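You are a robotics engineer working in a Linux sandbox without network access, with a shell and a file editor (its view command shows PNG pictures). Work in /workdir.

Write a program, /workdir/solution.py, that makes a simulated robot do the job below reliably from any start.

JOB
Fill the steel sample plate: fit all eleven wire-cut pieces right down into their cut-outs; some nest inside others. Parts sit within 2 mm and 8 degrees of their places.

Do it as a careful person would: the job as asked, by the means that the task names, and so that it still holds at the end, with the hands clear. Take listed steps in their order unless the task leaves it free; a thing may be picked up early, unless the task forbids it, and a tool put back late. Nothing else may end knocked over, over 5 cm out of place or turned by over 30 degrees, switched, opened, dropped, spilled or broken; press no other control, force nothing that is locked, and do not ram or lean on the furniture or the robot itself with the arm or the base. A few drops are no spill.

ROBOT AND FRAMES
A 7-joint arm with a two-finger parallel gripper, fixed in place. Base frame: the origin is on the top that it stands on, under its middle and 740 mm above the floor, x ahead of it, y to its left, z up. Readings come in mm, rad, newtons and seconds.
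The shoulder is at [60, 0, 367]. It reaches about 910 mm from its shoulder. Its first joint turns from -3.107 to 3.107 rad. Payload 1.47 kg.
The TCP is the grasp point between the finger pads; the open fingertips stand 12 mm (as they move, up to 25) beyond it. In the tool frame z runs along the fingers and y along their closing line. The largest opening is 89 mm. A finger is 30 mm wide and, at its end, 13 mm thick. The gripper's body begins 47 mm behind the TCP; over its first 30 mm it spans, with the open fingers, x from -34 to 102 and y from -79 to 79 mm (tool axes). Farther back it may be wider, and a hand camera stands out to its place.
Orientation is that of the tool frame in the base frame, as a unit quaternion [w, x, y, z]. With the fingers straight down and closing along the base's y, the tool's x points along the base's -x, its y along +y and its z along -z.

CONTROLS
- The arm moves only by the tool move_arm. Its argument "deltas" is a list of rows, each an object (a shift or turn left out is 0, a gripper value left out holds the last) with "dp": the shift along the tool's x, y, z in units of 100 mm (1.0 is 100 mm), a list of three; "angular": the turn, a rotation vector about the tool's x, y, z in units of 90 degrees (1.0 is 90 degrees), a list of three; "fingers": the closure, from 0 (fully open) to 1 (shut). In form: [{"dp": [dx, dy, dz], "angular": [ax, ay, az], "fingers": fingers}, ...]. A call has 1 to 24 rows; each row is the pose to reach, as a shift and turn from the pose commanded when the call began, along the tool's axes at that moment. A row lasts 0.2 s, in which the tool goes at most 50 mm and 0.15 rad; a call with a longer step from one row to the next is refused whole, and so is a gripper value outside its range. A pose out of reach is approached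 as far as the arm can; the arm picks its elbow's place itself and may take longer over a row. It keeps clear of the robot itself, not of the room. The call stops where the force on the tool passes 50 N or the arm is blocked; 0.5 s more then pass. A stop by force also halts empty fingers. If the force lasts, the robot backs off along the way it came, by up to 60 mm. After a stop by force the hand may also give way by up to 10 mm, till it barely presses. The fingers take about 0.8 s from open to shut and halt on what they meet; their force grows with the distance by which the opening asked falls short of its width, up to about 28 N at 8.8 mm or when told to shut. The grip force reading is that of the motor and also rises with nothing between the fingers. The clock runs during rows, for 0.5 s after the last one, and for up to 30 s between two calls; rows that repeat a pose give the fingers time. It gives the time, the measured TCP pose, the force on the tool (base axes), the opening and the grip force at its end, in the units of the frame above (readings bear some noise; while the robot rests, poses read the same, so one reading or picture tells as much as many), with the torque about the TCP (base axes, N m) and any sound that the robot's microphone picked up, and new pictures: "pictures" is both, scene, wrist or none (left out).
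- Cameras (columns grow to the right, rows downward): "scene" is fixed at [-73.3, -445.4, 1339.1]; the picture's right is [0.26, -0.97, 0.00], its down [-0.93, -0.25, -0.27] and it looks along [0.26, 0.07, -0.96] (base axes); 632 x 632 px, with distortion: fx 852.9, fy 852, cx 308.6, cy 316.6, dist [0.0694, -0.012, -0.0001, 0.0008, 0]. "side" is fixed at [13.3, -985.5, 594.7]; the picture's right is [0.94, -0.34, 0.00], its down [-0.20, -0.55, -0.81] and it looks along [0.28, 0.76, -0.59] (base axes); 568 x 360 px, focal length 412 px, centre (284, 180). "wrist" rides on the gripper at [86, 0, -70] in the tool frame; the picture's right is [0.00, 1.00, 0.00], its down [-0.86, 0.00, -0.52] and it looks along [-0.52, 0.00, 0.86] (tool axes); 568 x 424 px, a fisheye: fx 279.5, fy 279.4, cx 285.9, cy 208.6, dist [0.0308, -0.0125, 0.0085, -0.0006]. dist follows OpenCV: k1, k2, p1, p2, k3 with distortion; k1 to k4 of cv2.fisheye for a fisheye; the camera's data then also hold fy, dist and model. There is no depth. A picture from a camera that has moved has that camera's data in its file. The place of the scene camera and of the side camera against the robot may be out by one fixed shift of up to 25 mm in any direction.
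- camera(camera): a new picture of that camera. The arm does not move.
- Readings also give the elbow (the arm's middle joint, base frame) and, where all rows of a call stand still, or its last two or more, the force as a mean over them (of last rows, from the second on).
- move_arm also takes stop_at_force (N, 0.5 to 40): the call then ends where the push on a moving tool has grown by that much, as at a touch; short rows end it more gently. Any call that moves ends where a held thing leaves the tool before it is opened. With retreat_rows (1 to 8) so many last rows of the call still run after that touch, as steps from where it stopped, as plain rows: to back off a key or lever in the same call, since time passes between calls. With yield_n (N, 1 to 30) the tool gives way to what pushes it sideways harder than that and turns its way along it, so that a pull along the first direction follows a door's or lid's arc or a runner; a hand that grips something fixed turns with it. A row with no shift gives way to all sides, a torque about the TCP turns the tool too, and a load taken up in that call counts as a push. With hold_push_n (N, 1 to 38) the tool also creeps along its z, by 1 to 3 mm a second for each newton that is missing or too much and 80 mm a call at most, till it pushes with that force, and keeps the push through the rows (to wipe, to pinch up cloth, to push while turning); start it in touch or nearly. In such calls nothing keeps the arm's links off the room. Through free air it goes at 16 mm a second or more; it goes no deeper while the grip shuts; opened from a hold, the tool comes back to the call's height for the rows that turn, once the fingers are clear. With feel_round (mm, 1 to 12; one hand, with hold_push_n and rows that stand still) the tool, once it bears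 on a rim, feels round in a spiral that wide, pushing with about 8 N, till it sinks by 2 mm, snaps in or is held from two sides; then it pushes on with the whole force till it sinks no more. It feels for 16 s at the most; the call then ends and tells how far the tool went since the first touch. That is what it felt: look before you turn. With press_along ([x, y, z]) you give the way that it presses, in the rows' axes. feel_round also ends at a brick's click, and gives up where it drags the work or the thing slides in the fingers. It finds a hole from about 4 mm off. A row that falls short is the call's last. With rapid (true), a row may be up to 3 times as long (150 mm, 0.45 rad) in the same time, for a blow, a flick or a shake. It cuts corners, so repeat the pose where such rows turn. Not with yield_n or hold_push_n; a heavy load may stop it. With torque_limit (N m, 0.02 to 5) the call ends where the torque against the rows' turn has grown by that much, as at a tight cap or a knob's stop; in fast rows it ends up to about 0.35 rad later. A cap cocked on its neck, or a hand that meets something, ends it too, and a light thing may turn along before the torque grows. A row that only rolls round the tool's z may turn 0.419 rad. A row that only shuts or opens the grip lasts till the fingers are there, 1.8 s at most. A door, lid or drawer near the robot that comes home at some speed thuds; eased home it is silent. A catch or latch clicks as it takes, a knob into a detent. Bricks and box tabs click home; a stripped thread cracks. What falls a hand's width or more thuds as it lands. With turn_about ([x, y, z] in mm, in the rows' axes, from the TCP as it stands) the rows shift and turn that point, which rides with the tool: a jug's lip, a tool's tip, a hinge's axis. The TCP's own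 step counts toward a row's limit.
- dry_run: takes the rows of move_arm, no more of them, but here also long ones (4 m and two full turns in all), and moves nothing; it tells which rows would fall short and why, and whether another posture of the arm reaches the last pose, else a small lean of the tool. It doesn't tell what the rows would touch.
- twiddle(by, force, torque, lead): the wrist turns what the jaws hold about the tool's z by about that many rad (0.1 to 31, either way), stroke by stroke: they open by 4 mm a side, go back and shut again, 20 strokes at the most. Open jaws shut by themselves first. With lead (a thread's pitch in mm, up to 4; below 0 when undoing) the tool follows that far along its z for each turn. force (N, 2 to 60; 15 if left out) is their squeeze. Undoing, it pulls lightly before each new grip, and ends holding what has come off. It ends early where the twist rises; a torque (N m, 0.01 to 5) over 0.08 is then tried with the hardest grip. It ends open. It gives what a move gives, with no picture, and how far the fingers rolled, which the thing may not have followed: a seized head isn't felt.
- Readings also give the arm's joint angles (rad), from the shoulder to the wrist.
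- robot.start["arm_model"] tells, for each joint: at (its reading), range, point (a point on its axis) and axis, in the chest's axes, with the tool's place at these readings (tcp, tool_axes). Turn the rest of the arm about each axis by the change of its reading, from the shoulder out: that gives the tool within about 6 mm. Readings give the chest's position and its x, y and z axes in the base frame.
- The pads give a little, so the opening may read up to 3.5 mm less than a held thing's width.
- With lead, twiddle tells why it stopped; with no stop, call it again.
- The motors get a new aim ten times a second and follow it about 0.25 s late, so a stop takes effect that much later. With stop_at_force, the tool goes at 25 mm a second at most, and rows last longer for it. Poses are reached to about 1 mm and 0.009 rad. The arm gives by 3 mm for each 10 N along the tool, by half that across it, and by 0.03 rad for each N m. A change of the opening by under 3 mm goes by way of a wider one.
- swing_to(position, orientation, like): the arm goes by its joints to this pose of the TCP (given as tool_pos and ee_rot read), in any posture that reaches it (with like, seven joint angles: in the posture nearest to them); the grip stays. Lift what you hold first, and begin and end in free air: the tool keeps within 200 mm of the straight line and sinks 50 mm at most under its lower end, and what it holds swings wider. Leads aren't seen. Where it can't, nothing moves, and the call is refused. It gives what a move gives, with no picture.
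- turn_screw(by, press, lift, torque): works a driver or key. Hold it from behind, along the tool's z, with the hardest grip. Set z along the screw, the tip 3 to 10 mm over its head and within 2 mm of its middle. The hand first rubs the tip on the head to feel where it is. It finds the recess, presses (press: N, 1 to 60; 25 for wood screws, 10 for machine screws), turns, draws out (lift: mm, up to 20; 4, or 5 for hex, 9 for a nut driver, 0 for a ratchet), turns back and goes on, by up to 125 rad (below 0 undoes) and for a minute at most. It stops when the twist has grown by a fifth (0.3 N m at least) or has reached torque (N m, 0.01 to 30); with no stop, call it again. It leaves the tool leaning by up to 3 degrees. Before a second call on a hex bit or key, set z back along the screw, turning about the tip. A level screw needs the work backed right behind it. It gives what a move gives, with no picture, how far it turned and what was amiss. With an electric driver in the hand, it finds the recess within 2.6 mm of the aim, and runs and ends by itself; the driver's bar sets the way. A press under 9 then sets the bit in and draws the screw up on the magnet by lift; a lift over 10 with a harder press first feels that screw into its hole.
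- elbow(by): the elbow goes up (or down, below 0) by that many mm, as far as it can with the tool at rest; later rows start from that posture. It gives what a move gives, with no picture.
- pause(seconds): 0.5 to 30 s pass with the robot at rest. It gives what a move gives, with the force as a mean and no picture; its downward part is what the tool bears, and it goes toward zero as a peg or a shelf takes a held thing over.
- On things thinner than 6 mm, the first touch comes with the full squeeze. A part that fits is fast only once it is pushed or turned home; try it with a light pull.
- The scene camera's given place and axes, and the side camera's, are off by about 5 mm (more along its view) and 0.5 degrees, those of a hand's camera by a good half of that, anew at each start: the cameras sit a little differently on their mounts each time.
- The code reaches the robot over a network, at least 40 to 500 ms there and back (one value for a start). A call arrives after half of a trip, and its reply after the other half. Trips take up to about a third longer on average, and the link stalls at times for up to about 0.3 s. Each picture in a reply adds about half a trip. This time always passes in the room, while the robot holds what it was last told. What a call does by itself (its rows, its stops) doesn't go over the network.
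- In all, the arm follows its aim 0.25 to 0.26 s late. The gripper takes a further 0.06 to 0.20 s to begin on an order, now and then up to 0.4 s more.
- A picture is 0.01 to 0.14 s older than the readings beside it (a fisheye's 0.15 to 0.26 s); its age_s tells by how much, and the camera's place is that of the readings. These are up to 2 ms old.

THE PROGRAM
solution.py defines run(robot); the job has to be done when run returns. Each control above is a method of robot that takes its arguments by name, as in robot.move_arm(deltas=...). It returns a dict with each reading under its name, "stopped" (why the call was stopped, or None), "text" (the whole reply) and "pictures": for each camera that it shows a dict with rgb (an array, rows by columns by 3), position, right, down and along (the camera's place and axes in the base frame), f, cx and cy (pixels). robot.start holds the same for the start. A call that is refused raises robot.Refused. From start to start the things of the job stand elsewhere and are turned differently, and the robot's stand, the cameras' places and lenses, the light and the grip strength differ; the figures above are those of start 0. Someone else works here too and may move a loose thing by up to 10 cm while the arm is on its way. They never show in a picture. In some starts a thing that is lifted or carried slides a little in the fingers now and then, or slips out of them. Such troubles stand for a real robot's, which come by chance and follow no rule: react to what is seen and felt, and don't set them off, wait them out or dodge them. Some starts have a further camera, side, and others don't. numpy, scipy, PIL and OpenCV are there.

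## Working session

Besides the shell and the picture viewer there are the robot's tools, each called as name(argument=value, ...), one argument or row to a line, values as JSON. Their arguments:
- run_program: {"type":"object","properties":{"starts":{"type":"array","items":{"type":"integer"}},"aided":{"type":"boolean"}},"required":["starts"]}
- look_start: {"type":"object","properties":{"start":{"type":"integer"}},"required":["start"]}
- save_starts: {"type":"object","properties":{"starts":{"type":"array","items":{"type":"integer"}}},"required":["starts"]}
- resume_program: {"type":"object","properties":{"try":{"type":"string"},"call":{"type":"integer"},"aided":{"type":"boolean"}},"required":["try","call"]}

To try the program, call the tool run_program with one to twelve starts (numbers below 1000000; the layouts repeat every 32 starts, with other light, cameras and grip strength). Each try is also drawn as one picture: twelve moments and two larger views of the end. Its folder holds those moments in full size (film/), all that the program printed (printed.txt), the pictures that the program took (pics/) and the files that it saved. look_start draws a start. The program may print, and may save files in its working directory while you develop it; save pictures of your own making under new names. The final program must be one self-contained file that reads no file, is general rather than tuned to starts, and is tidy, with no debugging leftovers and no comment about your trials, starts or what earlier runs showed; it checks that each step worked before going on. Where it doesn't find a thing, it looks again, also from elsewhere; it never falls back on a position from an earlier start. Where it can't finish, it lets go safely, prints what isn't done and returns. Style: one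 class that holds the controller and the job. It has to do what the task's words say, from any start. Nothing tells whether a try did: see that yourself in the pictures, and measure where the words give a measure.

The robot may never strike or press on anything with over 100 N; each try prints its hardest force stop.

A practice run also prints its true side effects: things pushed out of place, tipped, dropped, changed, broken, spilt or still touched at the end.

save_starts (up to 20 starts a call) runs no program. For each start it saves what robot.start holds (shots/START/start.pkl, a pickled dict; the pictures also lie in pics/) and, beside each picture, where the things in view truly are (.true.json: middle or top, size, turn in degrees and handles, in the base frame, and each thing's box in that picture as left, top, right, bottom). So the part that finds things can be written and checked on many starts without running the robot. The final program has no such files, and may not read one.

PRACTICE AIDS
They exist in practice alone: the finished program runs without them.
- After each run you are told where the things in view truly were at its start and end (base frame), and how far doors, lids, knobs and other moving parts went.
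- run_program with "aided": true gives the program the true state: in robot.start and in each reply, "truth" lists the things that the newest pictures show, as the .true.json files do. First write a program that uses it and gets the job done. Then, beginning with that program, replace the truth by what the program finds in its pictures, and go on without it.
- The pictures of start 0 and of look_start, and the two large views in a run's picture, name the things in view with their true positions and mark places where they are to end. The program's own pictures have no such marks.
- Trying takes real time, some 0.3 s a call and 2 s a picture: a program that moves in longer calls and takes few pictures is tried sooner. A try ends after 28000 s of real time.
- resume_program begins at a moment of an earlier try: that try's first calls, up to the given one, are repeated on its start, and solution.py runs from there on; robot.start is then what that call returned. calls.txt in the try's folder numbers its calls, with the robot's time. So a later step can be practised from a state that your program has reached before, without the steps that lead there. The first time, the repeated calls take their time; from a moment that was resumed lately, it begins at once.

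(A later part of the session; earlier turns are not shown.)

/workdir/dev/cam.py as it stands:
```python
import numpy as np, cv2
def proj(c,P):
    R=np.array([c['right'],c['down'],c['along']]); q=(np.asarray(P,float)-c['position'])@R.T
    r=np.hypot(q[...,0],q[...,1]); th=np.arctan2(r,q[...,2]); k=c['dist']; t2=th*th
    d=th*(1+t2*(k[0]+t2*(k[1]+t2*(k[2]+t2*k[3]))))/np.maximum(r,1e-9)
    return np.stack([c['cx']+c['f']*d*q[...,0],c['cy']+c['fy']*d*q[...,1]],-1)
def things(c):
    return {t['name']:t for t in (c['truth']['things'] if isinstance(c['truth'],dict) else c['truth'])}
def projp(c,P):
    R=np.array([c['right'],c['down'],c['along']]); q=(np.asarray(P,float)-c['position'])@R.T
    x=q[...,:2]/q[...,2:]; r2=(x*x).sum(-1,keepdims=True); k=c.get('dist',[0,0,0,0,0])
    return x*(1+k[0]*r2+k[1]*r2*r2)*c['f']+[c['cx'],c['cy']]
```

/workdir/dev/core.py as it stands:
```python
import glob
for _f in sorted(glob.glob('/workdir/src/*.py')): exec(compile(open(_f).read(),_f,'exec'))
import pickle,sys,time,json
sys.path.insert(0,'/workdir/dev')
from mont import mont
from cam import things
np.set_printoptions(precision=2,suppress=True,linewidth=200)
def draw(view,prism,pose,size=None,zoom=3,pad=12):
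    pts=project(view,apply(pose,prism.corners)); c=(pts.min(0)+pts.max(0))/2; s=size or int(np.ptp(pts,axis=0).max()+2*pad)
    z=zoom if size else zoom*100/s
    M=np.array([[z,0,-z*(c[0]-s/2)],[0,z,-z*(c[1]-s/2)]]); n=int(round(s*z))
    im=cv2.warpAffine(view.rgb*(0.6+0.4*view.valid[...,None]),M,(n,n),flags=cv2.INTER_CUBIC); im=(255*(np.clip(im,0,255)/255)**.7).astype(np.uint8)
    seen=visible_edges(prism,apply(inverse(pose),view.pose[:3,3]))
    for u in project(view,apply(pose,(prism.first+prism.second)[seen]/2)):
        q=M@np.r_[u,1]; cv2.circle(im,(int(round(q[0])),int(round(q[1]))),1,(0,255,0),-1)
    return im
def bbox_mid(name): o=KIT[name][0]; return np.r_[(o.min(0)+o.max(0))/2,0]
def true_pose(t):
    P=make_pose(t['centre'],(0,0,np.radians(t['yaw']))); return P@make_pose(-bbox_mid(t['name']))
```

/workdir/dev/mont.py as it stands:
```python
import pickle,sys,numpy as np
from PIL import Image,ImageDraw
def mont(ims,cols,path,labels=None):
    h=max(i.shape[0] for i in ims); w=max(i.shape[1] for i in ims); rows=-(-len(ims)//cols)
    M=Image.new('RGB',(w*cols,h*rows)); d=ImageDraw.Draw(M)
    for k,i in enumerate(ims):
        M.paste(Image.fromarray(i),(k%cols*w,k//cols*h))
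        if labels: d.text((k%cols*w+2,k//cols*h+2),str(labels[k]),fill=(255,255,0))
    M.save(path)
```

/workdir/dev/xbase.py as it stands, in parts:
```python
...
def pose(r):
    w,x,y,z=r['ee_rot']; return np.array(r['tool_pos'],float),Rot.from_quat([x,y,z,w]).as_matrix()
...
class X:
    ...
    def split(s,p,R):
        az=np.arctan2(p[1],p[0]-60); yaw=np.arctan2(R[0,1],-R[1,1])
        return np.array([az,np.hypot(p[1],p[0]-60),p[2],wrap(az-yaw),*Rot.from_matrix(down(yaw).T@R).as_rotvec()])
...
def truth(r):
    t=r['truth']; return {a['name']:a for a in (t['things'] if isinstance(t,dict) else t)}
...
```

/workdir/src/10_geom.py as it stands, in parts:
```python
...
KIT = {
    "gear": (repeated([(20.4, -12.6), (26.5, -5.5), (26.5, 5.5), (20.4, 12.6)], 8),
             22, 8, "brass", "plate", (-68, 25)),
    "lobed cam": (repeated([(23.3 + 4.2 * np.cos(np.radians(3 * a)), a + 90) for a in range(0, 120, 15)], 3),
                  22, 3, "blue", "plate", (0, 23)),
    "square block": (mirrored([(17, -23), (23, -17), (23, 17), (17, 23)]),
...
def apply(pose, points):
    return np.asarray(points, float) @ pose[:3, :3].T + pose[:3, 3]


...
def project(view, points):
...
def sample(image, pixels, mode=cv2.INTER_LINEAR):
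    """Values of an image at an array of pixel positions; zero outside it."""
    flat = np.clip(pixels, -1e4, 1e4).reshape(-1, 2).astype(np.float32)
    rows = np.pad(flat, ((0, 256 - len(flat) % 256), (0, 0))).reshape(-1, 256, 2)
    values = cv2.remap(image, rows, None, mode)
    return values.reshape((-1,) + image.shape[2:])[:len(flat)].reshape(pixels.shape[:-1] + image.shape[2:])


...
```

run_program(
  starts=[32,4,10,11,13,16,21,22,24,27,28,31],
  aided=true,
)

```text
start 32: the program ran to its end; ended at 101 s after 86 calls; force stops 0; side effects: none; picture: runs/009_start32/film.png
truly, at the start (base frame, mm): gear middle [359.0, -37.0, 21.0], turned 16.0 degrees; lobed cam middle [154.0, -583.0, 21.0], turned -58.0 degrees; square block middle [284.0, -168.0, 21.0], turned -16.0 degrees; star middle [445.0, -129.0, 16.0], turned 26.0 degrees; tee piece middle [190.0, -280.0, 21.0], turned 40.0 degrees; fir tree root middle [252.0, -659.0, 11.0], turned 9.0 degrees; flatted disc middle [314.0, -518.0, 21.0], turned 99.0 degrees; octagon sleeve middle [178.0, -521.0, 26.0], turned -85.0 degrees; hexagon middle [213.0, -127.0, 26.0], turned 112.0 degrees; cross middle [373.0, -111.0, 26.0], turned 157.0 degrees; round pin middle [338.0, -182.0, 31.0], turned -50.0 degrees; sample plate middle [335.0, -330.0, 19.0], turned 90.0 degrees; sample kit board middle [280.0, -330.0, 5.0], turned 90.0 degrees
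truly, at the end (base frame, mm): gear middle [359.0, -37.0, 21.0], turned 16.0 degrees; lobed cam middle [154.0, -583.0, 21.0], turned -58.0 degrees; square block middle [284.0, -168.0, 21.0], turned -16.0 degrees; star middle [445.0, -129.0, 16.0], turned 26.0 degrees; tee piece middle [190.0, -280.0, 21.0], turned 40.0 degrees; fir tree root middle [252.0, -659.0, 11.0], turned 9.0 degrees; flatted disc middle [314.0, -518.0, 21.0], turned 99.0 degrees; octagon sleeve middle [178.0, -521.0, 26.0], turned -85.0 degrees; hexagon middle [213.0, -127.0, 26.0], turned 112.0 degrees; cross middle [373.0, -111.0, 26.0], turned 157.0 degrees; round pin middle [338.0, -182.0, 31.0], turned -50.0 degrees; sample plate middle [335.0, -330.0, 19.0], turned 90.0 degrees; sample kit board middle [280.0, -330.0, 5.0], turned 90.0 degrees; blue parts case middle [360.0, 160.0, 9.0], turned 172.0 degrees; red parts case middle [220.0, 155.0, 9.0], turned -173.0 degrees
truly, parts that move: brown mailer left inner wall turns from 90 (shut) to 0 (open) degrees: 0 at the start, 0 to 0 on the way, 0 at the end
[ 334.7 -329.3   22. ] 90.12294835572578 [-2.11  1.43 -1.41] [-4.64  4.37  3.87] [ 0.28  0.51 -0.06]

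start 4: the program ran to its end; ended at 123 s after 89 calls; force stops 0; side effects: none; picture: runs/009_start4/film.png
truly, at the start (base frame, mm): gear middle [316.0, 400.0, 11.0], turned -23.0 degrees; lobed cam middle [109.0, -199.0, 16.0], turned 152.0 degrees; square block middle [362.0, -266.0, 11.0], turned 58.0 degrees; star middle [441.0, 195.0, 16.0], turned -131.0 degrees; tee piece middle [208.0, 124.0, 21.0], turned 112.0 degrees; fir tree root middle [218.0, -121.0, 21.0], turned -20.0 degrees; flatted disc middle [359.0, -196.0, 21.0], turned 63.0 degrees; octagon sleeve middle [457.0, -95.0, 14.0], turned 121.0 degrees; hexagon middle [211.0, 232.0, 26.0], turned -50.0 degrees; cross middle [300.0, 280.0, 26.0], turned 36.0 degrees; round pin middle [214.0, 369.0, 31.0], turned -56.0 degrees; sample plate middle [335.0, 70.0, 19.0], turned 90.0 degrees; sample kit board middle [280.0, 70.0, 5.0], turned 90.0 degrees
truly, at the end (base frame, mm): gear middle [316.0, 400.0, 11.0], turned -23.0 degrees; lobed cam middle [109.0, -199.0, 16.0], turned 152.0 degrees; square block middle [362.0, -266.0, 11.0], turned 58.0 degrees; star middle [441.0, 195.0, 16.0], turned -131.0 degrees; tee piece middle [208.0, 124.0, 21.0], turned 112.0 degrees; fir tree root middle [218.0, -121.0, 21.0], turned -20.0 degrees; flatted disc middle [359.0, -196.0, 21.0], turned 63.0 degrees; octagon sleeve middle [457.0, -95.0, 14.0], turned 121.0 degrees; hexagon middle [211.0, 232.0, 26.0], turned -50.0 degrees; cross middle [300.0, 280.0, 26.0], turned 36.0 degrees; round pin middle [214.0, 369.0, 31.0], turned -56.0 degrees; sample plate middle [335.0, 70.0, 19.0], turned 90.0 degrees; sample kit board middle [280.0, 70.0, 5.0], turned 90.0 degrees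; blue parts case middle [360.0, 560.0, 9.0], turned 172.0 degrees; red parts case middle [220.0, 555.0, 9.0], turned -173.0 degrees
truly, parts that move: brown mailer left inner wall turns from 90 (shut) to 0 (open) degrees: 0 at the start, 0 to 0 on the way, 0 at the end
[335.4   70.03  22.  ] 89.79888856962367 [ 2.21 -1.65 -0.09] [-0.34  3.55 -0.96] [ 0.98 -0.14  0.12]

start 10: the program ran to its end; ended at 137 s after 110 calls; force stops 0; side effects: none; picture: runs/009_start10/film.png
truly, at the start (base frame, mm): gear middle [231.0, 189.0, 17.0], turned 138.0 degrees; lobed cam middle [413.0, -308.0, 21.0], turned -97.0 degrees; square block middle [92.0, -336.0, 11.0], turned 128.0 degrees; star middle [323.0, 34.0, 21.0], turned -171.0 degrees; tee piece middle [225.0, -34.0, 21.0], turned -128.0 degrees; fir tree root middle [322.0, -461.0, 11.0], turned 10.0 degrees; flatted disc middle [266.0, -408.0, 21.0], turned -75.0 degrees; octagon sleeve middle [240.0, -268.0, 26.0], turned 101.0 degrees; hexagon middle [451.0, 70.0, 16.0], turned -93.0 degrees; cross middle [276.0, 12.0, 26.0], turned 88.0 degrees; round pin middle [459.0, 34.0, 21.0], turned -109.0 degrees; sample plate middle [335.0, -130.0, 19.0], turned 90.0 degrees; sample kit board middle [280.0, -130.0, 5.0], turned 90.0 degrees
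truly, at the end (base frame, mm): gear middle [231.0, 189.0, 17.0], turned 138.0 degrees; lobed cam middle [413.0, -308.0, 21.0], turned -97.0 degrees; square block middle [92.0, -336.0, 11.0], turned 128.0 degrees; star middle [323.0, 34.0, 21.0], turned -171.0 degrees; tee piece middle [225.0, -34.0, 21.0], turned -128.0 degrees; fir tree root middle [322.0, -461.0, 11.0], turned 10.0 degrees; flatted disc middle [266.0, -408.0, 21.0], turned -75.0 degrees; octagon sleeve middle [240.0, -268.0, 26.0], turned 101.0 degrees; hexagon middle [451.0, 70.0, 16.0], turned -93.0 degrees; cross middle [276.0, 12.0, 26.0], turned 88.0 degrees; round pin middle [459.0, 34.0, 21.0], turned -109.0 degrees; red parts case middle [220.0, 355.0, 9.0], turned -173.0 degrees; blue parts case middle [360.0, 360.0, 9.0], turned 172.0 degrees; brown mailer left inner wall middle [319.0, 476.0, 2.0], turned to 0.0 degrees (shut 90.0, open 0.0); sample kit board middle [280.0, -130.0, 5.0], turned 90.0 degrees; sample plate middle [335.0, -130.0, 19.0], turned 90.0 degrees
truly, parts that move: brown mailer left inner wall turns from 90 (shut) to 0 (open) degrees: 0 at the start, 0 to 0 on the way, 0 at the end; brown mailer left wall top turns from 90 (shut) to 0 (open) degrees: 0 at the start, 0 to 0 on the way, 0 at the end; brown mailer left back ear turns from 90 (shut) to 0 (open) degrees: 0 at the start, 0 to 0 on the way, 0 at the end
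[ 333.54 -129.74   22.  ] 89.82107443512922 [-2.4   0.22  1.14] [-10.66   1.93   1.65] [-0.98  0.53  0.23]

start 11: the program ran to its end; ended at 110 s after 89 calls; force stops 0; side effects: none; picture: runs/009_start11/film.png
truly, at the start (base frame, mm): gear middle [45.0, 402.0, 21.0], turned 85.0 degrees; lobed cam middle [654.0, 364.0, 15.0], turned -25.0 degrees; square block middle [558.0, 412.0, 21.0], turned -172.0 degrees; star middle [489.0, 377.0, 21.0], turned -6.0 degrees; tee piece middle [302.0, 236.0, 21.0], turned -95.0 degrees; fir tree root middle [477.0, 244.0, 21.0], turned 32.0 degrees; flatted disc middle [552.0, 144.0, 21.0], turned 73.0 degrees; octagon sleeve middle [137.0, 256.0, 26.0], turned 17.0 degrees; hexagon middle [186.0, 302.0, 26.0], turned 131.0 degrees; cross middle [34.0, 242.0, 26.0], turned 24.0 degrees; round pin middle [253.0, 447.0, 7.0], turned 57.0 degrees; sample kit board middle [330.0, 280.0, 5.0], turned -180.0 degrees
truly, at the end (base frame, mm): gear middle [45.0, 402.0, 21.0], turned 85.0 degrees; lobed cam middle [654.0, 364.0, 15.0], turned -25.0 degrees; square block middle [558.0, 412.0, 21.0], turned -172.0 degrees; star middle [489.0, 377.0, 21.0], turned -6.0 degrees; tee piece middle [302.0, 236.0, 21.0], turned -95.0 degrees; fir tree root middle [477.0, 244.0, 21.0], turned 32.0 degrees; flatted disc middle [552.0, 144.0, 21.0], turned 73.0 degrees; octagon sleeve middle [137.0, 256.0, 26.0], turned 17.0 degrees; hexagon middle [186.0, 302.0, 26.0], turned 131.0 degrees; cross middle [34.0, 242.0, 26.0], turned 24.0 degrees; round pin middle [253.0, 447.0, 7.0], turned 57.0 degrees; sample plate middle [330.0, 335.0, 19.0], turned -180.0 degrees; sample kit board middle [330.0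, 280.0, 5.0], turned -180.0 degrees
truly, parts that move: brown mailer left inner wall turns from 90 (shut) to 0 (open) degrees: 0 at the start, 0 to 0 on the way, 0 at the end
[329.26 334.64  22.  ] 179.95553817281225 [-1.56 -0.83 -5.26] [-1.22 -1.82  3.34] [-0.71  0.15  0.06]

start 13: the program ran to its end; ended at 136 s after 86 calls; force stops 0; side effects: none; picture: runs/009_start13/film.png
truly, at the start (base frame, mm): gear middle [205.0, 71.0, 21.0], turned 146.0 degrees; lobed cam middle [491.0, -215.0, 21.0], turned 78.0 degrees; square block middle [319.0, -2.0, 21.0], turned -38.0 degrees; star middle [251.0, 246.0, 11.0], turned -159.0 degrees; tee piece middle [350.0, -57.0, 21.0], turned 157.0 degrees; fir tree root middle [617.0, -209.0, 21.0], turned -127.0 degrees; flatted disc middle [756.0, -113.0, 11.0], turned -43.0 degrees; octagon sleeve middle [493.0, -330.0, 16.0], turned -170.0 degrees; hexagon middle [437.0, 161.0, 26.0], turned 139.0 degrees; cross middle [598.0, -92.0, 26.0], turned -129.0 degrees; round pin middle [269.0, 86.0, 31.0], turned -62.0 degrees; sample kit board middle [431.0, -35.0, 5.0], turned 135.0 degrees; sample plate middle [470.0, 4.0, 19.0], turned 135.0 degrees
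truly, at the end (base frame, mm): gear middle [205.0, 71.0, 21.0], turned 146.0 degrees; lobed cam middle [491.0, -215.0, 21.0], turned 78.0 degrees; square block middle [319.0, -2.0, 21.0], turned -38.0 degrees; star middle [251.0, 246.0, 11.0], turned -159.0 degrees; tee piece middle [350.0, -57.0, 21.0], turned 157.0 degrees; fir tree root middle [617.0, -209.0, 21.0], turned -127.0 degrees; flatted disc middle [756.0, -113.0, 11.0], turned -43.0 degrees; octagon sleeve middle [493.0, -330.0, 16.0], turned -170.0 degrees; hexagon middle [437.0, 161.0, 26.0], turned 139.0 degrees; cross middle [598.0, -92.0, 26.0], turned -129.0 degrees; round pin middle [269.0, 86.0, 31.0], turned -62.0 degrees; sample plate middle [470.0, 4.0, 19.0], turned 135.0 degrees; sample kit board middle [431.0, -35.0, 5.0], turned 135.0 degrees
truly, parts that move: brown mailer left inner wall turns from 90 (shut) to 0 (open) degrees: 0 at the start, 0 to 0 on the way, 0 at the end; brown mailer left lid wing turns from 90 (shut) to 0 (open) degrees: 0 at the start, 0 to 0 on the way, 0 at the end
[470.52   3.86  22.  ] 135.01993301304896 [-0.23 -0.21  1.37] [-3.75  3.8  -2.53] [0.8  0.63 0.06]

start 16: the program ran to its end; ended at 102 s after 87 calls; force stops 0; side effects: none; picture: runs/009_start16/film.png
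truly, at the start (base frame, mm): gear middle [94.0, 247.0, 21.0], turned -78.0 degrees; lobed cam middle [656.0, 280.0, 15.0], turned -56.0 degrees; square block middle [517.0, 134.0, 21.0], turned -80.0 degrees; star middle [128.0, 335.0, 21.0], turned 172.0 degrees; tee piece middle [302.0, 231.0, 21.0], turned 161.0 degrees; fir tree root middle [573.0, 241.0, 21.0], turned 64.0 degrees; flatted disc middle [654.0, 149.0, 11.0], turned 57.0 degrees; octagon sleeve middle [186.0, 423.0, 26.0], turned -121.0 degrees; hexagon middle [254.0, 239.0, 26.0], turned 11.0 degrees; cross middle [163.0, 239.0, 26.0], turned -148.0 degrees; round pin middle [5.0, 373.0, 21.0], turned -49.0 degrees; sample plate middle [330.0, 335.0, 19.0], turned 180.0 degrees; sample kit board middle [330.0, 280.0, 5.0], turned 180.0 degrees
truly, at the end (base frame, mm): gear middle [94.0, 247.0, 21.0], turned -78.0 degrees; lobed cam middle [656.0, 280.0, 15.0], turned -56.0 degrees; square block middle [517.0, 134.0, 21.0], turned -80.0 degrees; star middle [128.0, 335.0, 21.0], turned 172.0 degrees; tee piece middle [302.0, 231.0, 21.0], turned 161.0 degrees; fir tree root middle [573.0, 241.0, 21.0], turned 64.0 degrees; flatted disc middle [654.0, 149.0, 11.0], turned 57.0 degrees; octagon sleeve middle [186.0, 423.0, 26.0], turned -121.0 degrees; hexagon middle [254.0, 239.0, 26.0], turned 11.0 degrees; cross middle [163.0, 239.0, 26.0], turned -148.0 degrees; round pin middle [5.0, 373.0, 21.0], turned -49.0 degrees; sample kit board middle [330.0, 280.0, 5.0], turned 180.0 degrees; sample plate middle [330.0, 335.0, 19.0], turned 180.0 degrees
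truly, parts that move: brown mailer left inner wall turns from 90 (shut) to 0 (open) degrees: 0 at the start, 0 to 0 on the way, 0 at the end
[329.72 333.51  22.  ] 179.9056321652395 [-1.59 -1.78  3.95] [-2.94  1.28  0.89] [-0.03 -0.94  0.1 ]

start 21: the program ran to its end; ended at 111 s after 88 calls; force stops 0; side effects: none; picture: runs/009_start21/film.png
truly, at the start (base frame, mm): gear middle [427.0, 199.0, 18.0], turned -162.0 degrees; lobed cam middle [597.0, -326.0, 15.0], turned -79.0 degrees; square block middle [543.0, -223.0, 21.0], turned -97.0 degrees; star middle [183.0, 178.0, 11.0], turned 93.0 degrees; tee piece middle [327.0, -24.0, 21.0], turned -9.0 degrees; fir tree root middle [653.0, -170.0, 21.0], turned -153.0 degrees; flatted disc middle [631.0, 19.0, 11.0], turned -47.0 degrees; octagon sleeve middle [282.0, 67.0, 26.0], turned 150.0 degrees; hexagon middle [516.0, 115.0, 16.0], turned 28.0 degrees; cross middle [411.0, -91.0, 26.0], turned 64.0 degrees; round pin middle [281.0, 179.0, 31.0], turned -90.0 degrees; blue parts case middle [141.0, 368.0, 9.0], turned -143.0 degrees; red parts case middle [46.0, 265.0, 9.0], turned -128.0 degrees; brown mailer left inner wall middle [30.0, 421.0, 2.0], turned to 0.0 degrees (shut 90.0, open 0.0); brown mailer left wall top middle [8.0, 443.0, 2.0], turned to 0.0 degrees (shut 90.0, open 0.0)
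truly, at the end (base frame, mm): gear middle [427.0, 199.0, 18.0], turned -162.0 degrees; lobed cam middle [597.0, -326.0, 15.0], turned -79.0 degrees; square block middle [543.0, -223.0, 21.0], turned -97.0 degrees; star middle [183.0, 178.0, 11.0], turned 93.0 degrees; tee piece middle [327.0, -24.0, 21.0], turned -9.0 degrees; fir tree root middle [653.0, -170.0, 21.0], turned -153.0 degrees; flatted disc middle [631.0, 19.0, 11.0], turned -47.0 degrees; octagon sleeve middle [282.0, 67.0, 26.0], turned 150.0 degrees; hexagon middle [516.0, 115.0, 16.0], turned 28.0 degrees; cross middle [411.0, -91.0, 26.0], turned 64.0 degrees; round pin middle [281.0, 179.0, 31.0], turned -90.0 degrees; sample kit board middle [431.0, -35.0, 5.0], turned 135.0 degrees; sample plate middle [470.0, 4.0, 19.0], turned 135.0 degrees
truly, parts that move: brown mailer left inner wall turns from 90 (shut) to 0 (open) degrees: 0 at the start, 0 to 0 on the way, 0 at the end; brown mailer left wall top turns from 90 (shut) to 0 (open) degrees: 0 at the start, 0 to 0 on the way, 0 at the end
[470.09   2.77  22.  ] 135.0689769967515 [-1.86 -1.71 -4.3 ] [ 2.65  4.84 -0.71] [ 0.39 -0.74 -0.07]

start 22: the program ran to its end; ended at 154 s after 104 calls; force stops 0; side effects: none; picture: runs/009_start22/film.png
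truly, at the start (base frame, mm): gear middle [145.0, 288.0, 21.0], turned 120.0 degrees; lobed cam middle [398.0, -240.0, 17.0], turned -21.0 degrees; square block middle [533.0, -190.0, 11.0], turned -13.0 degrees; star middle [214.0, 190.0, 21.0], turned 86.0 degrees; tee piece middle [250.0, 81.0, 21.0], turned 42.0 degrees; fir tree root middle [599.0, -110.0, 11.0], turned 28.0 degrees; flatted disc middle [532.0, 20.0, 21.0], turned -106.0 degrees; octagon sleeve middle [326.0, -6.0, 26.0], turned -93.0 degrees; hexagon middle [357.0, 280.0, 11.0], turned 112.0 degrees; cross middle [59.0, 276.0, 14.0], turned 49.0 degrees; round pin middle [277.0, 218.0, 31.0], turned -75.0 degrees; blue parts case middle [35.0, 474.0, 9.0], turned -143.0 degrees; sample plate middle [364.0, 110.0, 19.0], turned 135.0 degrees
truly, at the end (base frame, mm): gear middle [145.0, 288.0, 21.0], turned 120.0 degrees; lobed cam middle [398.0, -240.0, 17.0], turned -21.0 degrees; square block middle [533.0, -190.0, 11.0], turned -13.0 degrees; star middle [214.0, 190.0, 21.0], turned 86.0 degrees; tee piece middle [250.0, 81.0, 21.0], turned 42.0 degrees; fir tree root middle [599.0, -110.0, 11.0], turned 28.0 degrees; flatted disc middle [532.0, 20.0, 21.0], turned -106.0 degrees; octagon sleeve middle [326.0, -6.0, 26.0], turned -93.0 degrees; hexagon middle [357.0, 280.0, 11.0], turned 112.0 degrees; cross middle [59.0, 276.0, 14.0], turned 49.0 degrees; round pin middle [277.0, 218.0, 31.0], turned -75.0 degrees; sample kit board middle [325.0, 71.0, 5.0], turned 135.0 degrees; sample plate middle [364.0, 110.0, 19.0], turned 135.0 degrees
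truly, parts that move: brown mailer left inner wall turns from 90 (shut) to 0 (open) degrees: 0 at the start, 0 to 0 on the way, 0 at the end; brown mailer left wall top turns from 90 (shut) to 0 (open) degrees: 0 at the start, 0 to 0 on the way, 0 at the end; brown mailer left back ear turns from 90 (shut) to 0 (open) degrees: 0 at the start, 0 to 0 on the way, 0 at the end
[362.7  108.57  22.  ] 134.861461938071 [-1.68  1.39 -3.9 ] [-3.54 -1.34  5.76] [-0.98 -0.84  0.09]

start 24: the program ran to its end; ended at 99 s after 71 calls; force stops 0; side effects: none; picture: runs/009_start24/film.png
truly, at the start (base frame, mm): gear middle [313.0, 84.0, 21.0], turned 38.0 degrees; lobed cam middle [553.0, -130.0, 21.0], turned -34.0 degrees; square block middle [729.0, -157.0, 21.0], turned -111.0 degrees; star middle [487.0, 150.0, 11.0], turned -142.0 degrees; tee piece middle [343.0, -54.0, 21.0], turned -45.0 degrees; fir tree root middle [469.0, -216.0, 21.0], turned 2.0 degrees; flatted disc middle [445.0, -294.0, 11.0], turned -50.0 degrees; octagon sleeve middle [407.0, -69.0, 26.0], turned -172.0 degrees; hexagon middle [300.0, -11.0, 26.0], turned -126.0 degrees; cross middle [578.0, 62.0, 16.0], turned -38.0 degrees; round pin middle [186.0, 190.0, 21.0], turned -4.0 degrees; sample kit board middle [431.0, -35.0, 5.0], turned 135.0 degrees; sample plate middle [470.0, 4.0, 19.0], turned 135.0 degrees
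truly, at the end (base frame, mm): gear middle [313.0, 84.0, 21.0], turned 38.0 degrees; lobed cam middle [553.0, -130.0, 21.0], turned -34.0 degrees; square block middle [729.0, -157.0, 21.0], turned -111.0 degrees; star middle [487.0, 150.0, 11.0], turned -142.0 degrees; tee piece middle [343.0, -54.0, 21.0], turned -45.0 degrees; fir tree root middle [469.0, -216.0, 21.0], turned 2.0 degrees; flatted disc middle [445.0, -294.0, 11.0], turned -50.0 degrees; octagon sleeve middle [407.0, -69.0, 26.0], turned -172.0 degrees; hexagon middle [300.0, -11.0, 26.0], turned -126.0 degrees; cross middle [578.0, 62.0, 16.0], turned -38.0 degrees; round pin middle [186.0, 190.0, 21.0], turned -4.0 degrees; sample kit board middle [431.0, -35.0, 5.0], turned 135.0 degrees; sample plate middle [470.0, 4.0, 19.0], turned 135.0 degrees
truly, parts that move: brown mailer left inner wall turns from 90 (shut) to 0 (open) degrees: 0 at the start, 0 to 0 on the way, 0 at the end
[470.76   3.31  22.  ] 135.1147145307483 [-0.1  -1.51  7.64] [-4.76  7.84  2.96] [ 0.91 -0.11  0.16]

start 27: the program ran to its end; ended at 104 s after 88 calls; force stops 0; side effects: none; picture: runs/009_start27/film.png
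truly, at the start (base frame, mm): gear middle [242.0, -103.0, 21.0], turned -59.0 degrees; lobed cam middle [451.0, -411.0, 16.0], turned -19.0 degrees; square block middle [279.0, -582.0, 21.0], turned 33.0 degrees; star middle [420.0, -150.0, 21.0], turned -143.0 degrees; tee piece middle [190.0, -280.0, 21.0], turned 40.0 degrees; fir tree root middle [346.0, -515.0, 21.0], turned -18.0 degrees; flatted disc middle [206.0, -661.0, 11.0], turned 130.0 degrees; octagon sleeve middle [219.0, -409.0, 26.0], turned -24.0 degrees; hexagon middle [252.0, -192.0, 26.0], turned 121.0 degrees; cross middle [457.0, -282.0, 14.0], turned 93.0 degrees; round pin middle [356.0, -178.0, 31.0], turned -120.0 degrees; sample plate middle [335.0, -330.0, 19.0], turned 90.0 degrees; sample kit board middle [280.0, -330.0, 5.0], turned 90.0 degrees
truly, at the end (base frame, mm): gear middle [242.0, -103.0, 21.0], turned -59.0 degrees; lobed cam middle [451.0, -411.0, 16.0], turned -19.0 degrees; square block middle [279.0, -582.0, 21.0], turned 33.0 degrees; star middle [420.0, -150.0, 21.0], turned -143.0 degrees; tee piece middle [190.0, -280.0, 21.0], turned 40.0 degrees; fir tree root middle [346.0, -515.0, 21.0], turned -18.0 degrees; flatted disc middle [206.0, -661.0, 11.0], turned 130.0 degrees; octagon sleeve middle [219.0, -409.0, 26.0], turned -24.0 degrees; hexagon middle [252.0, -192.0, 26.0], turned 121.0 degrees; cross middle [457.0, -282.0, 14.0], turned 93.0 degrees; round pin middle [356.0, -178.0, 31.0], turned -120.0 degrees; sample plate middle [335.0, -330.0, 19.0], turned 90.0 degrees; sample kit board middle [280.0, -330.0, 5.0], turned 90.0 degrees
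truly, parts that move: brown mailer left inner wall turns from 90 (shut) to 0 (open) degrees: 0 at the start, 0 to 0 on the way, 0 at the end
[ 333.59 -329.85   22.  ] 89.77039110028072 [-3.06  0.36  1.93] [-2.11  0.29  5.13] [-0.73  0.4  -0.  ]

start 28: the program ran to its end; ended at 87 s after 74 calls; force stops 0; side effects: none; picture: runs/009_start28/film.png
truly, at the start (base frame, mm): gear middle [213.0, 171.0, 21.0], turned -93.0 degrees; lobed cam middle [269.0, -365.0, 11.0], turned -27.0 degrees; square block middle [193.0, -202.0, 21.0], turned -125.0 degrees; star middle [449.0, 73.0, 11.0], turned -126.0 degrees; tee piece middle [252.0, 112.0, 21.0], turned 105.0 degrees; fir tree root middle [412.0, -235.0, 21.0], turned 82.0 degrees; flatted disc middle [454.0, -303.0, 11.0], turned 62.0 degrees; octagon sleeve middle [351.0, 176.0, 26.0], turned 140.0 degrees; hexagon middle [305.0, 259.0, 26.0], turned 84.0 degrees; cross middle [379.0, 300.0, 16.0], turned -133.0 degrees; round pin middle [327.0, 294.0, 21.0], turned 41.0 degrees; sample plate middle [335.0, -30.0, 19.0], turned 90.0 degrees; sample kit board middle [280.0, -30.0, 5.0], turned 90.0 degrees
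truly, at the end (base frame, mm): gear middle [213.0, 171.0, 21.0], turned -93.0 degrees; lobed cam middle [269.0, -365.0, 11.0], turned -27.0 degrees; square block middle [193.0, -202.0, 21.0], turned -125.0 degrees; star middle [449.0, 73.0, 11.0], turned -126.0 degrees; tee piece middle [252.0, 112.0, 21.0], turned 105.0 degrees; fir tree root middle [412.0, -235.0, 21.0], turned 82.0 degrees; flatted disc middle [454.0, -303.0, 11.0], turned 62.0 degrees; octagon sleeve middle [351.0, 176.0, 26.0], turned 140.0 degrees; hexagon middle [305.0, 259.0, 26.0], turned 84.0 degrees; cross middle [379.0, 300.0, 16.0], turned -133.0 degrees; round pin middle [327.0, 294.0, 21.0], turned 41.0 degrees; sample plate middle [335.0, -30.0, 19.0], turned 90.0 degrees; sample kit board middle [280.0, -30.0, 5.0], turned 90.0 degrees
truly, parts that move: brown mailer left inner wall turns from 90 (shut) to 0 (open) degrees: 0 at the start, 0 to 0 on the way, 0 at the end
[335.08 -29.19  22.  ] 90.00462053102319 [ 1.35  2.44 -4.85] [-5.06  4.56 -2.9 ] [0.55 0.71 0.02]

start 31: the program ran to its end; ended at 116 s after 101 calls; force stops 0; side effects: none; picture: runs/009_start31/film.png
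truly, at the start (base frame, mm): gear middle [261.0, -44.0, 21.0], turned 77.0 degrees; lobed cam middle [292.0, -642.0, 17.0], turned 127.0 degrees; square block middle [281.0, -505.0, 21.0], turned -67.0 degrees; star middle [441.0, -291.0, 17.0], turned -78.0 degrees; tee piece middle [236.0, -238.0, 21.0], turned 172.0 degrees; fir tree root middle [91.0, -548.0, 11.0], turned -87.0 degrees; flatted disc middle [450.0, -375.0, 11.0], turned 86.0 degrees; octagon sleeve middle [386.0, -103.0, 26.0], turned 165.0 degrees; hexagon middle [457.0, -224.0, 11.0], turned -117.0 degrees; cross middle [334.0, -4.0, 16.0], turned 160.0 degrees; round pin middle [243.0, -182.0, 31.0], turned 58.0 degrees; sample plate middle [335.0, -330.0, 19.0], turned 90.0 degrees; blue parts case middle [360.0, 160.0, 9.0], turned 172.0 degrees; sample kit board middle [280.0, -330.0, 5.0], turned 90.0 degrees
truly, at the end (base frame, mm): gear middle [261.0, -44.0, 21.0], turned 77.0 degrees; lobed cam middle [292.0, -642.0, 17.0], turned 127.0 degrees; square block middle [281.0, -505.0, 21.0], turned -67.0 degrees; star middle [441.0, -291.0, 17.0], turned -78.0 degrees; tee piece middle [236.0, -238.0, 21.0], turned 172.0 degrees; fir tree root middle [91.0, -548.0, 11.0], turned -87.0 degrees; flatted disc middle [450.0, -375.0, 11.0], turned 86.0 degrees; octagon sleeve middle [386.0, -103.0, 26.0], turned 165.0 degrees; hexagon middle [457.0, -224.0, 11.0], turned -117.0 degrees; cross middle [334.0, -4.0, 16.0], turned 160.0 degrees; round pin middle [243.0, -182.0, 31.0], turned 58.0 degrees; sample plate middle [335.0, -330.0, 19.0], turned 90.0 degrees; sample kit board middle [280.0, -330.0, 5.0], turned 90.0 degrees
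truly, parts that move: brown mailer left inner wall turns from 90 (shut) to 0 (open) degrees: 0 at the start, 0 to 0 on the way, 0 at the end
[ 334.19 -329.21   22.  ] 89.92245584273772 [-0.81 -0.54  0.81] [-6.77  2.61  3.72] [-0.36  1.05 -0.01]
```

```bash
cd /workdir; du -sh runs; df -h /workdir | tail -1
```

```text
681M	runs
/dev/vda        252G  2.2G   79G   3% /
```

```bash
cd /workdir && cat >> dev/core.py <<'E'
def load(path):
    d=pickle.load(open(path,'rb')); V=[]
    for x in d['views']:
        v=Record(**x); v.rgb=v.rgb.astype(np.float32); v.pose=v.given@d['mount']; V.append(v)
    return Record(views=V,plate=d['plate'],mount=d['mount'],truth=V[-1].truth,survey=[v for v in V if v.tag=='survey'],cal=[v for v in V if v.tag=='cal'])
LOGS=sorted(glob.glob('/workdir/runs/00[89]_*/log.pkl'),key=lambda p:int(p.split('start')[1].split('/')[0]))
def gam(im,g=.7): return (255*(np.clip(im,0,255)/255)**g).astype(np.uint8)
E
python3 - <<'E'
import sys; sys.path.insert(0,'dev')
from core import *
D=load('runs/008_start7/log.pkl')
mont([gam(v.rgb*(0.6+0.4*v.valid[...,None])) for v in D.survey+D.views[-6:-4]],4,'pics/a.png')
E
```

```text
(no output)
```

View /workdir/pics/a.png

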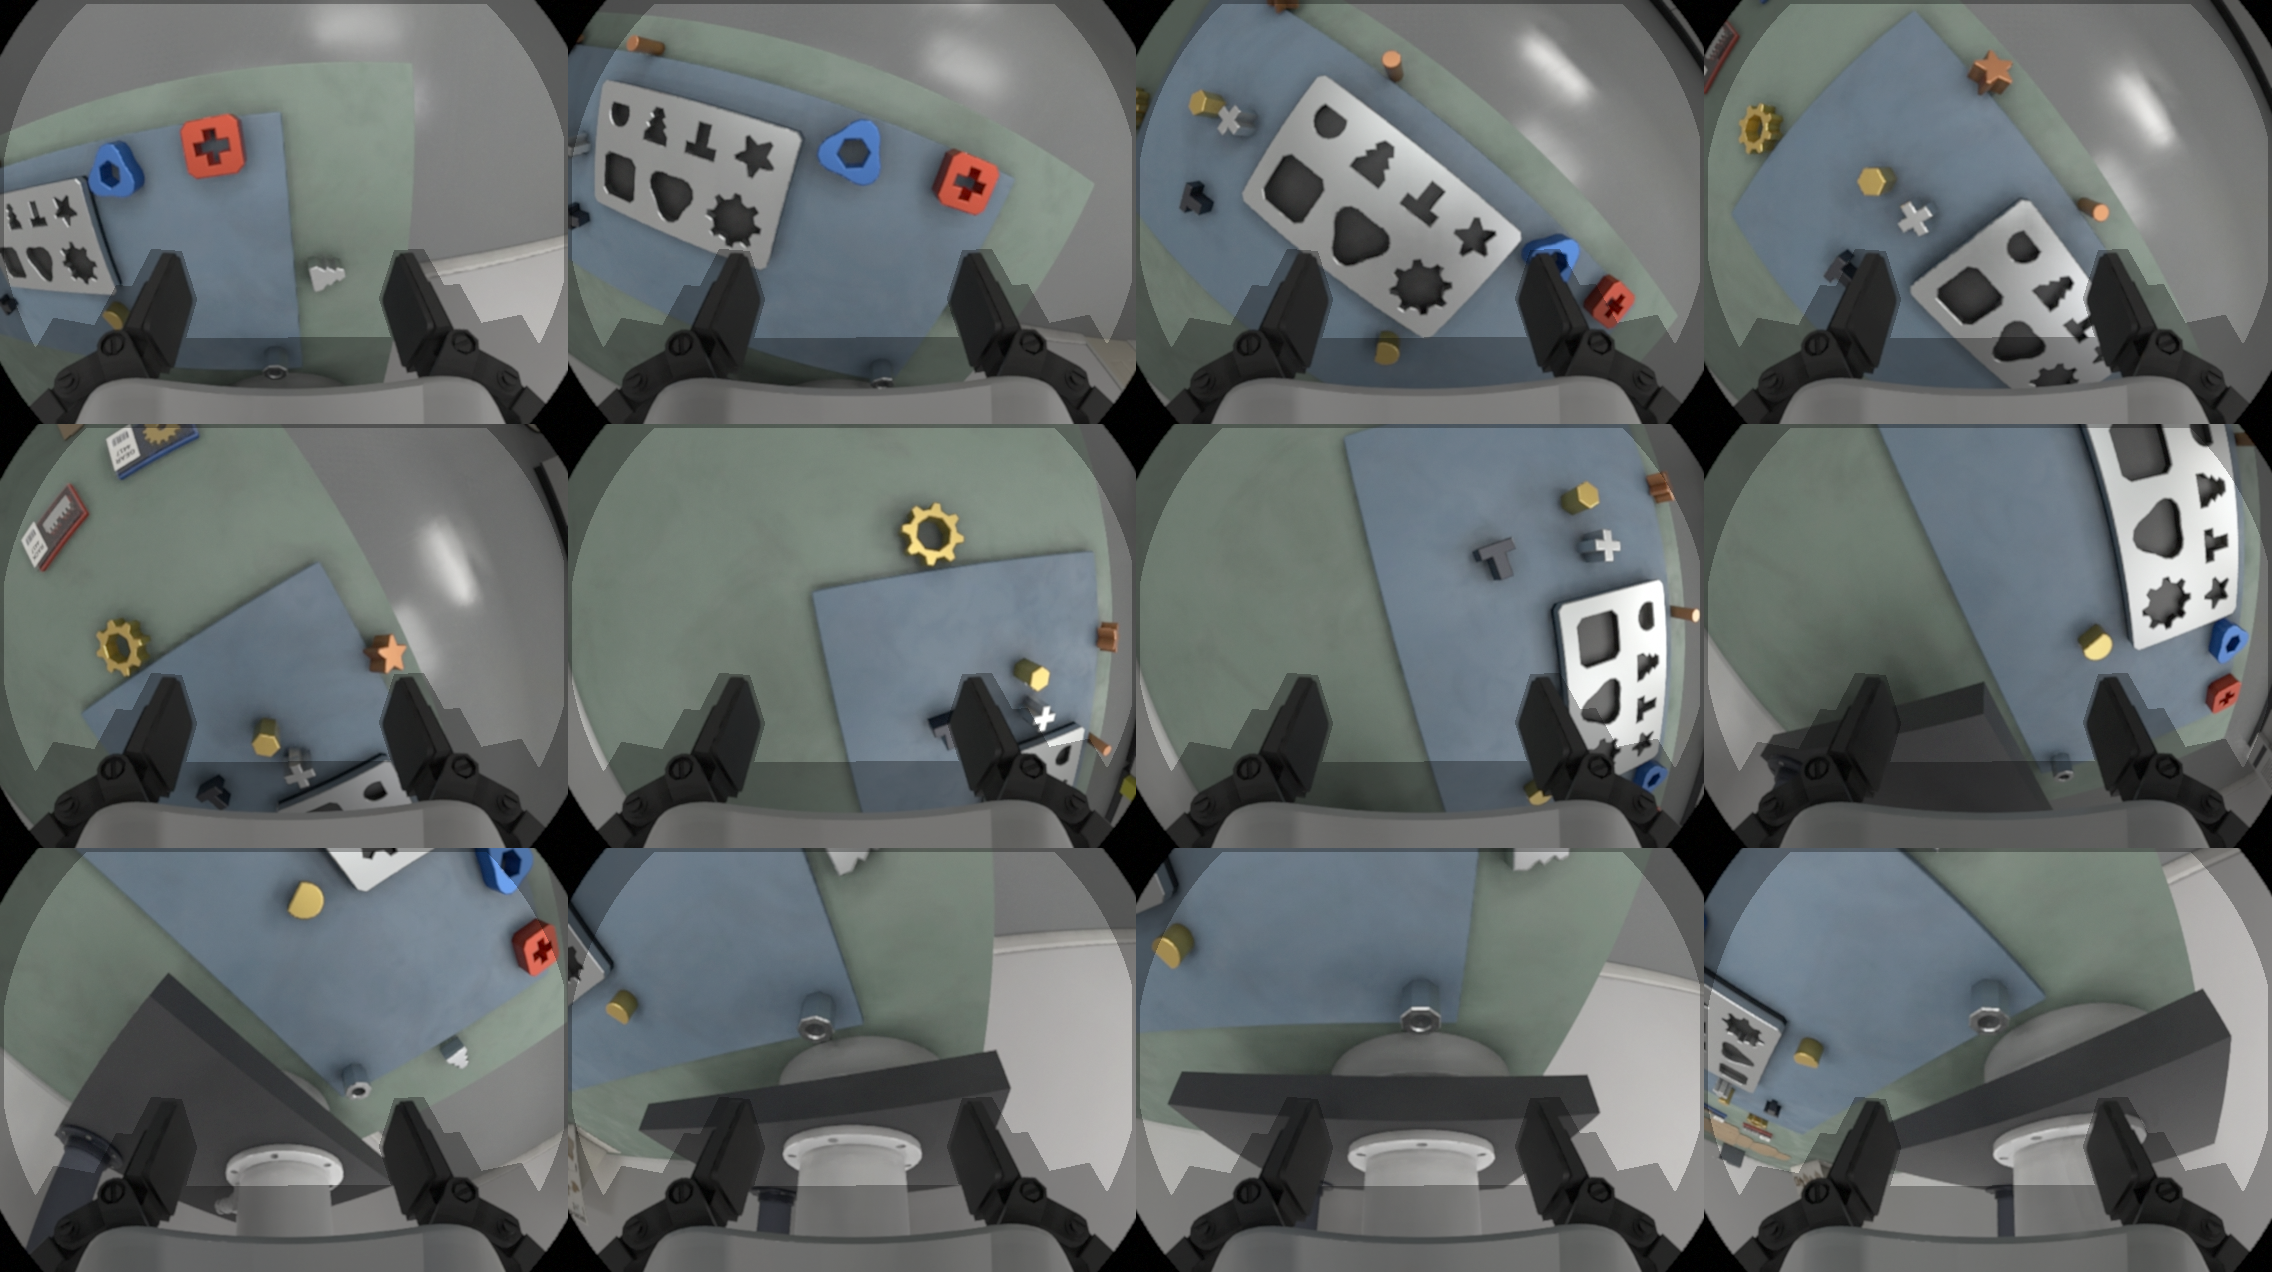

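```bash
cd /workdir && cat > dev/t3.py <<'E'
from core import *
import collections
S=collections.defaultdict(list)
for f in LOGS:
    D=load(f); W=[]
    for v in D.cal+D.survey:
        p=apply(D.plate,[(x,y,6) for x in (-50,0,50) for y in (-58,-10,58)]); u=project(v,p); ok=sample(v.valid,u,cv2.INTER_NEAREST)>0
        c=sample(v.rgb,u)[ok]; c=c[c.max(1)<245]; W+=list(c)
    W=np.array(W); wb=np.median(np.log(W)-np.log(W).mean(1,keepdims=True),0)
    print(f.split('/')[-2],wb,np.percentile(W.mean(1),[10,50,90]))
    for v in D.survey:
        def col(p):
            u=project(v,p)
            if not sample(v.valid,u[None],cv2.INTER_NEAREST)[0] or np.linalg.norm(p-v.pose[:3,3])>300: return None
            l=np.log(sample(v.rgb,u[None])[0]+5)-wb; return np.r_[l[0]-l[1],l[1]-l[2],l.mean()]
        for n,t in D.truth.items():
            if n in KIT and t['tilt']==0:
                o,h=KIT[n][:2]; r={'gear':17.5,'lobed cam':16,'square block':18,'octagon sleeve':10.3}.get(n,0)
                c=col(apply(true_pose(t),(0,r,h/2)))
                if c is not None: S[n].append(c)
        for k,p in (('board',(-150,100,-12)),('board',(150,100,-12)),('table',(-150,240,-22)),('table',(250,240,-22))):
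            c=col(apply(D.plate,p))
            if c is not None: S[k].append(c)
for n,c in S.items(): c=np.array(c); print('%-16s'%n,len(c),*[np.percentile(c[:,k],[5,50,95]) for k in range(3)])
E
python3 dev/t3.py
```

```text
009_start4 [ 0.01  0.01 -0.02] [121.29 143.81 215.62]
008_start6 [ 0.04  0.   -0.04] [120.12 140.58 214.32]
008_start7 [-0.    0.01 -0.  ] [107.24 135.07 223.02]
009_start10 [-0.04  0.02  0.03] [ 99.05 125.93 195.12]
009_start11 [ 0.02  0.   -0.02] [113.51 144.85 221.57]
009_start13 [-0.03 -0.01  0.04] [109.54 134.46 214.22]
008_start15 [ 0.03  0.   -0.03] [109.67 147.17 222.69]
009_start16 [ 0.01  0.02 -0.03] [ 98.71 128.07 207.93]
008_start20 [ 0.02 -0.   -0.02] [102.2  134.66 217.64]
009_start21 [ 0.02  0.01 -0.03] [120.13 152.28 227.87]
009_start22 [-0.01  0.02 -0.01] [119.13 158.06 216.75]
009_start24 [ 0.04  0.   -0.04] [ 92.75 116.82 192.69]
009_start27 [ 0.03  0.   -0.04] [142.43 170.79 213.35]
009_start28 [-0.05  0.01  0.04] [ 95.89 128.89 194.54]
009_start31 [-0.05  0.01  0.04] [118.03 150.87 223.4 ]
009_start32 [ 0.05  0.01 -0.06] [112.75 134.81 212.47]
square block     43 [0.98 1.1  1.17] [0.24 0.32 0.37] [3.97 4.34 4.68]
flatted disc     25 [0.02 0.19 0.22] [0.47 0.7  0.72] [4.56 4.86 5.31]
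cross            34 [-0.01  0.    0.02] [-0.01 -0.    0.01] [4.76 4.99 5.49]
board            60 [-0.18 -0.15  0.01] [-0.15 -0.13 -0.01] [3.65 4.51 4.75]
gear             33 [0.1  0.2  0.22] [0.57 0.68 0.73] [4.27 4.71 5.16]
round pin        37 [0.27 0.5  0.52] [0.31 0.43 0.46] [4.3  4.68 5.19]
table            62 [-0.13 -0.12 -0.  ] [-0.04  0.1   0.11] [3.56 4.45 4.79]
tee piece        35 [-0.02 -0.    0.01] [-0.09 -0.08 -0.06] [3.57 4.04 4.43]
hexagon          37 [0.08 0.2  0.23] [0.55 0.69 0.72] [4.47 4.76 5.32]
fir tree root    35 [-0.02 -0.    0.02] [-0.03 -0.    0.01] [4.87 5.26 5.56]
star             30 [0.24 0.49 0.52] [0.31 0.43 0.46] [4.23 4.69 5.23]
octagon sleeve   40 [-0.02  0.    0.01] [-0.04 -0.    0.01] [4.72 5.08 5.55]
lobed cam        21 [-0.58 -0.56 -0.52] [-0.61 -0.6  -0.57] [4.13 4.55 4.78]
```

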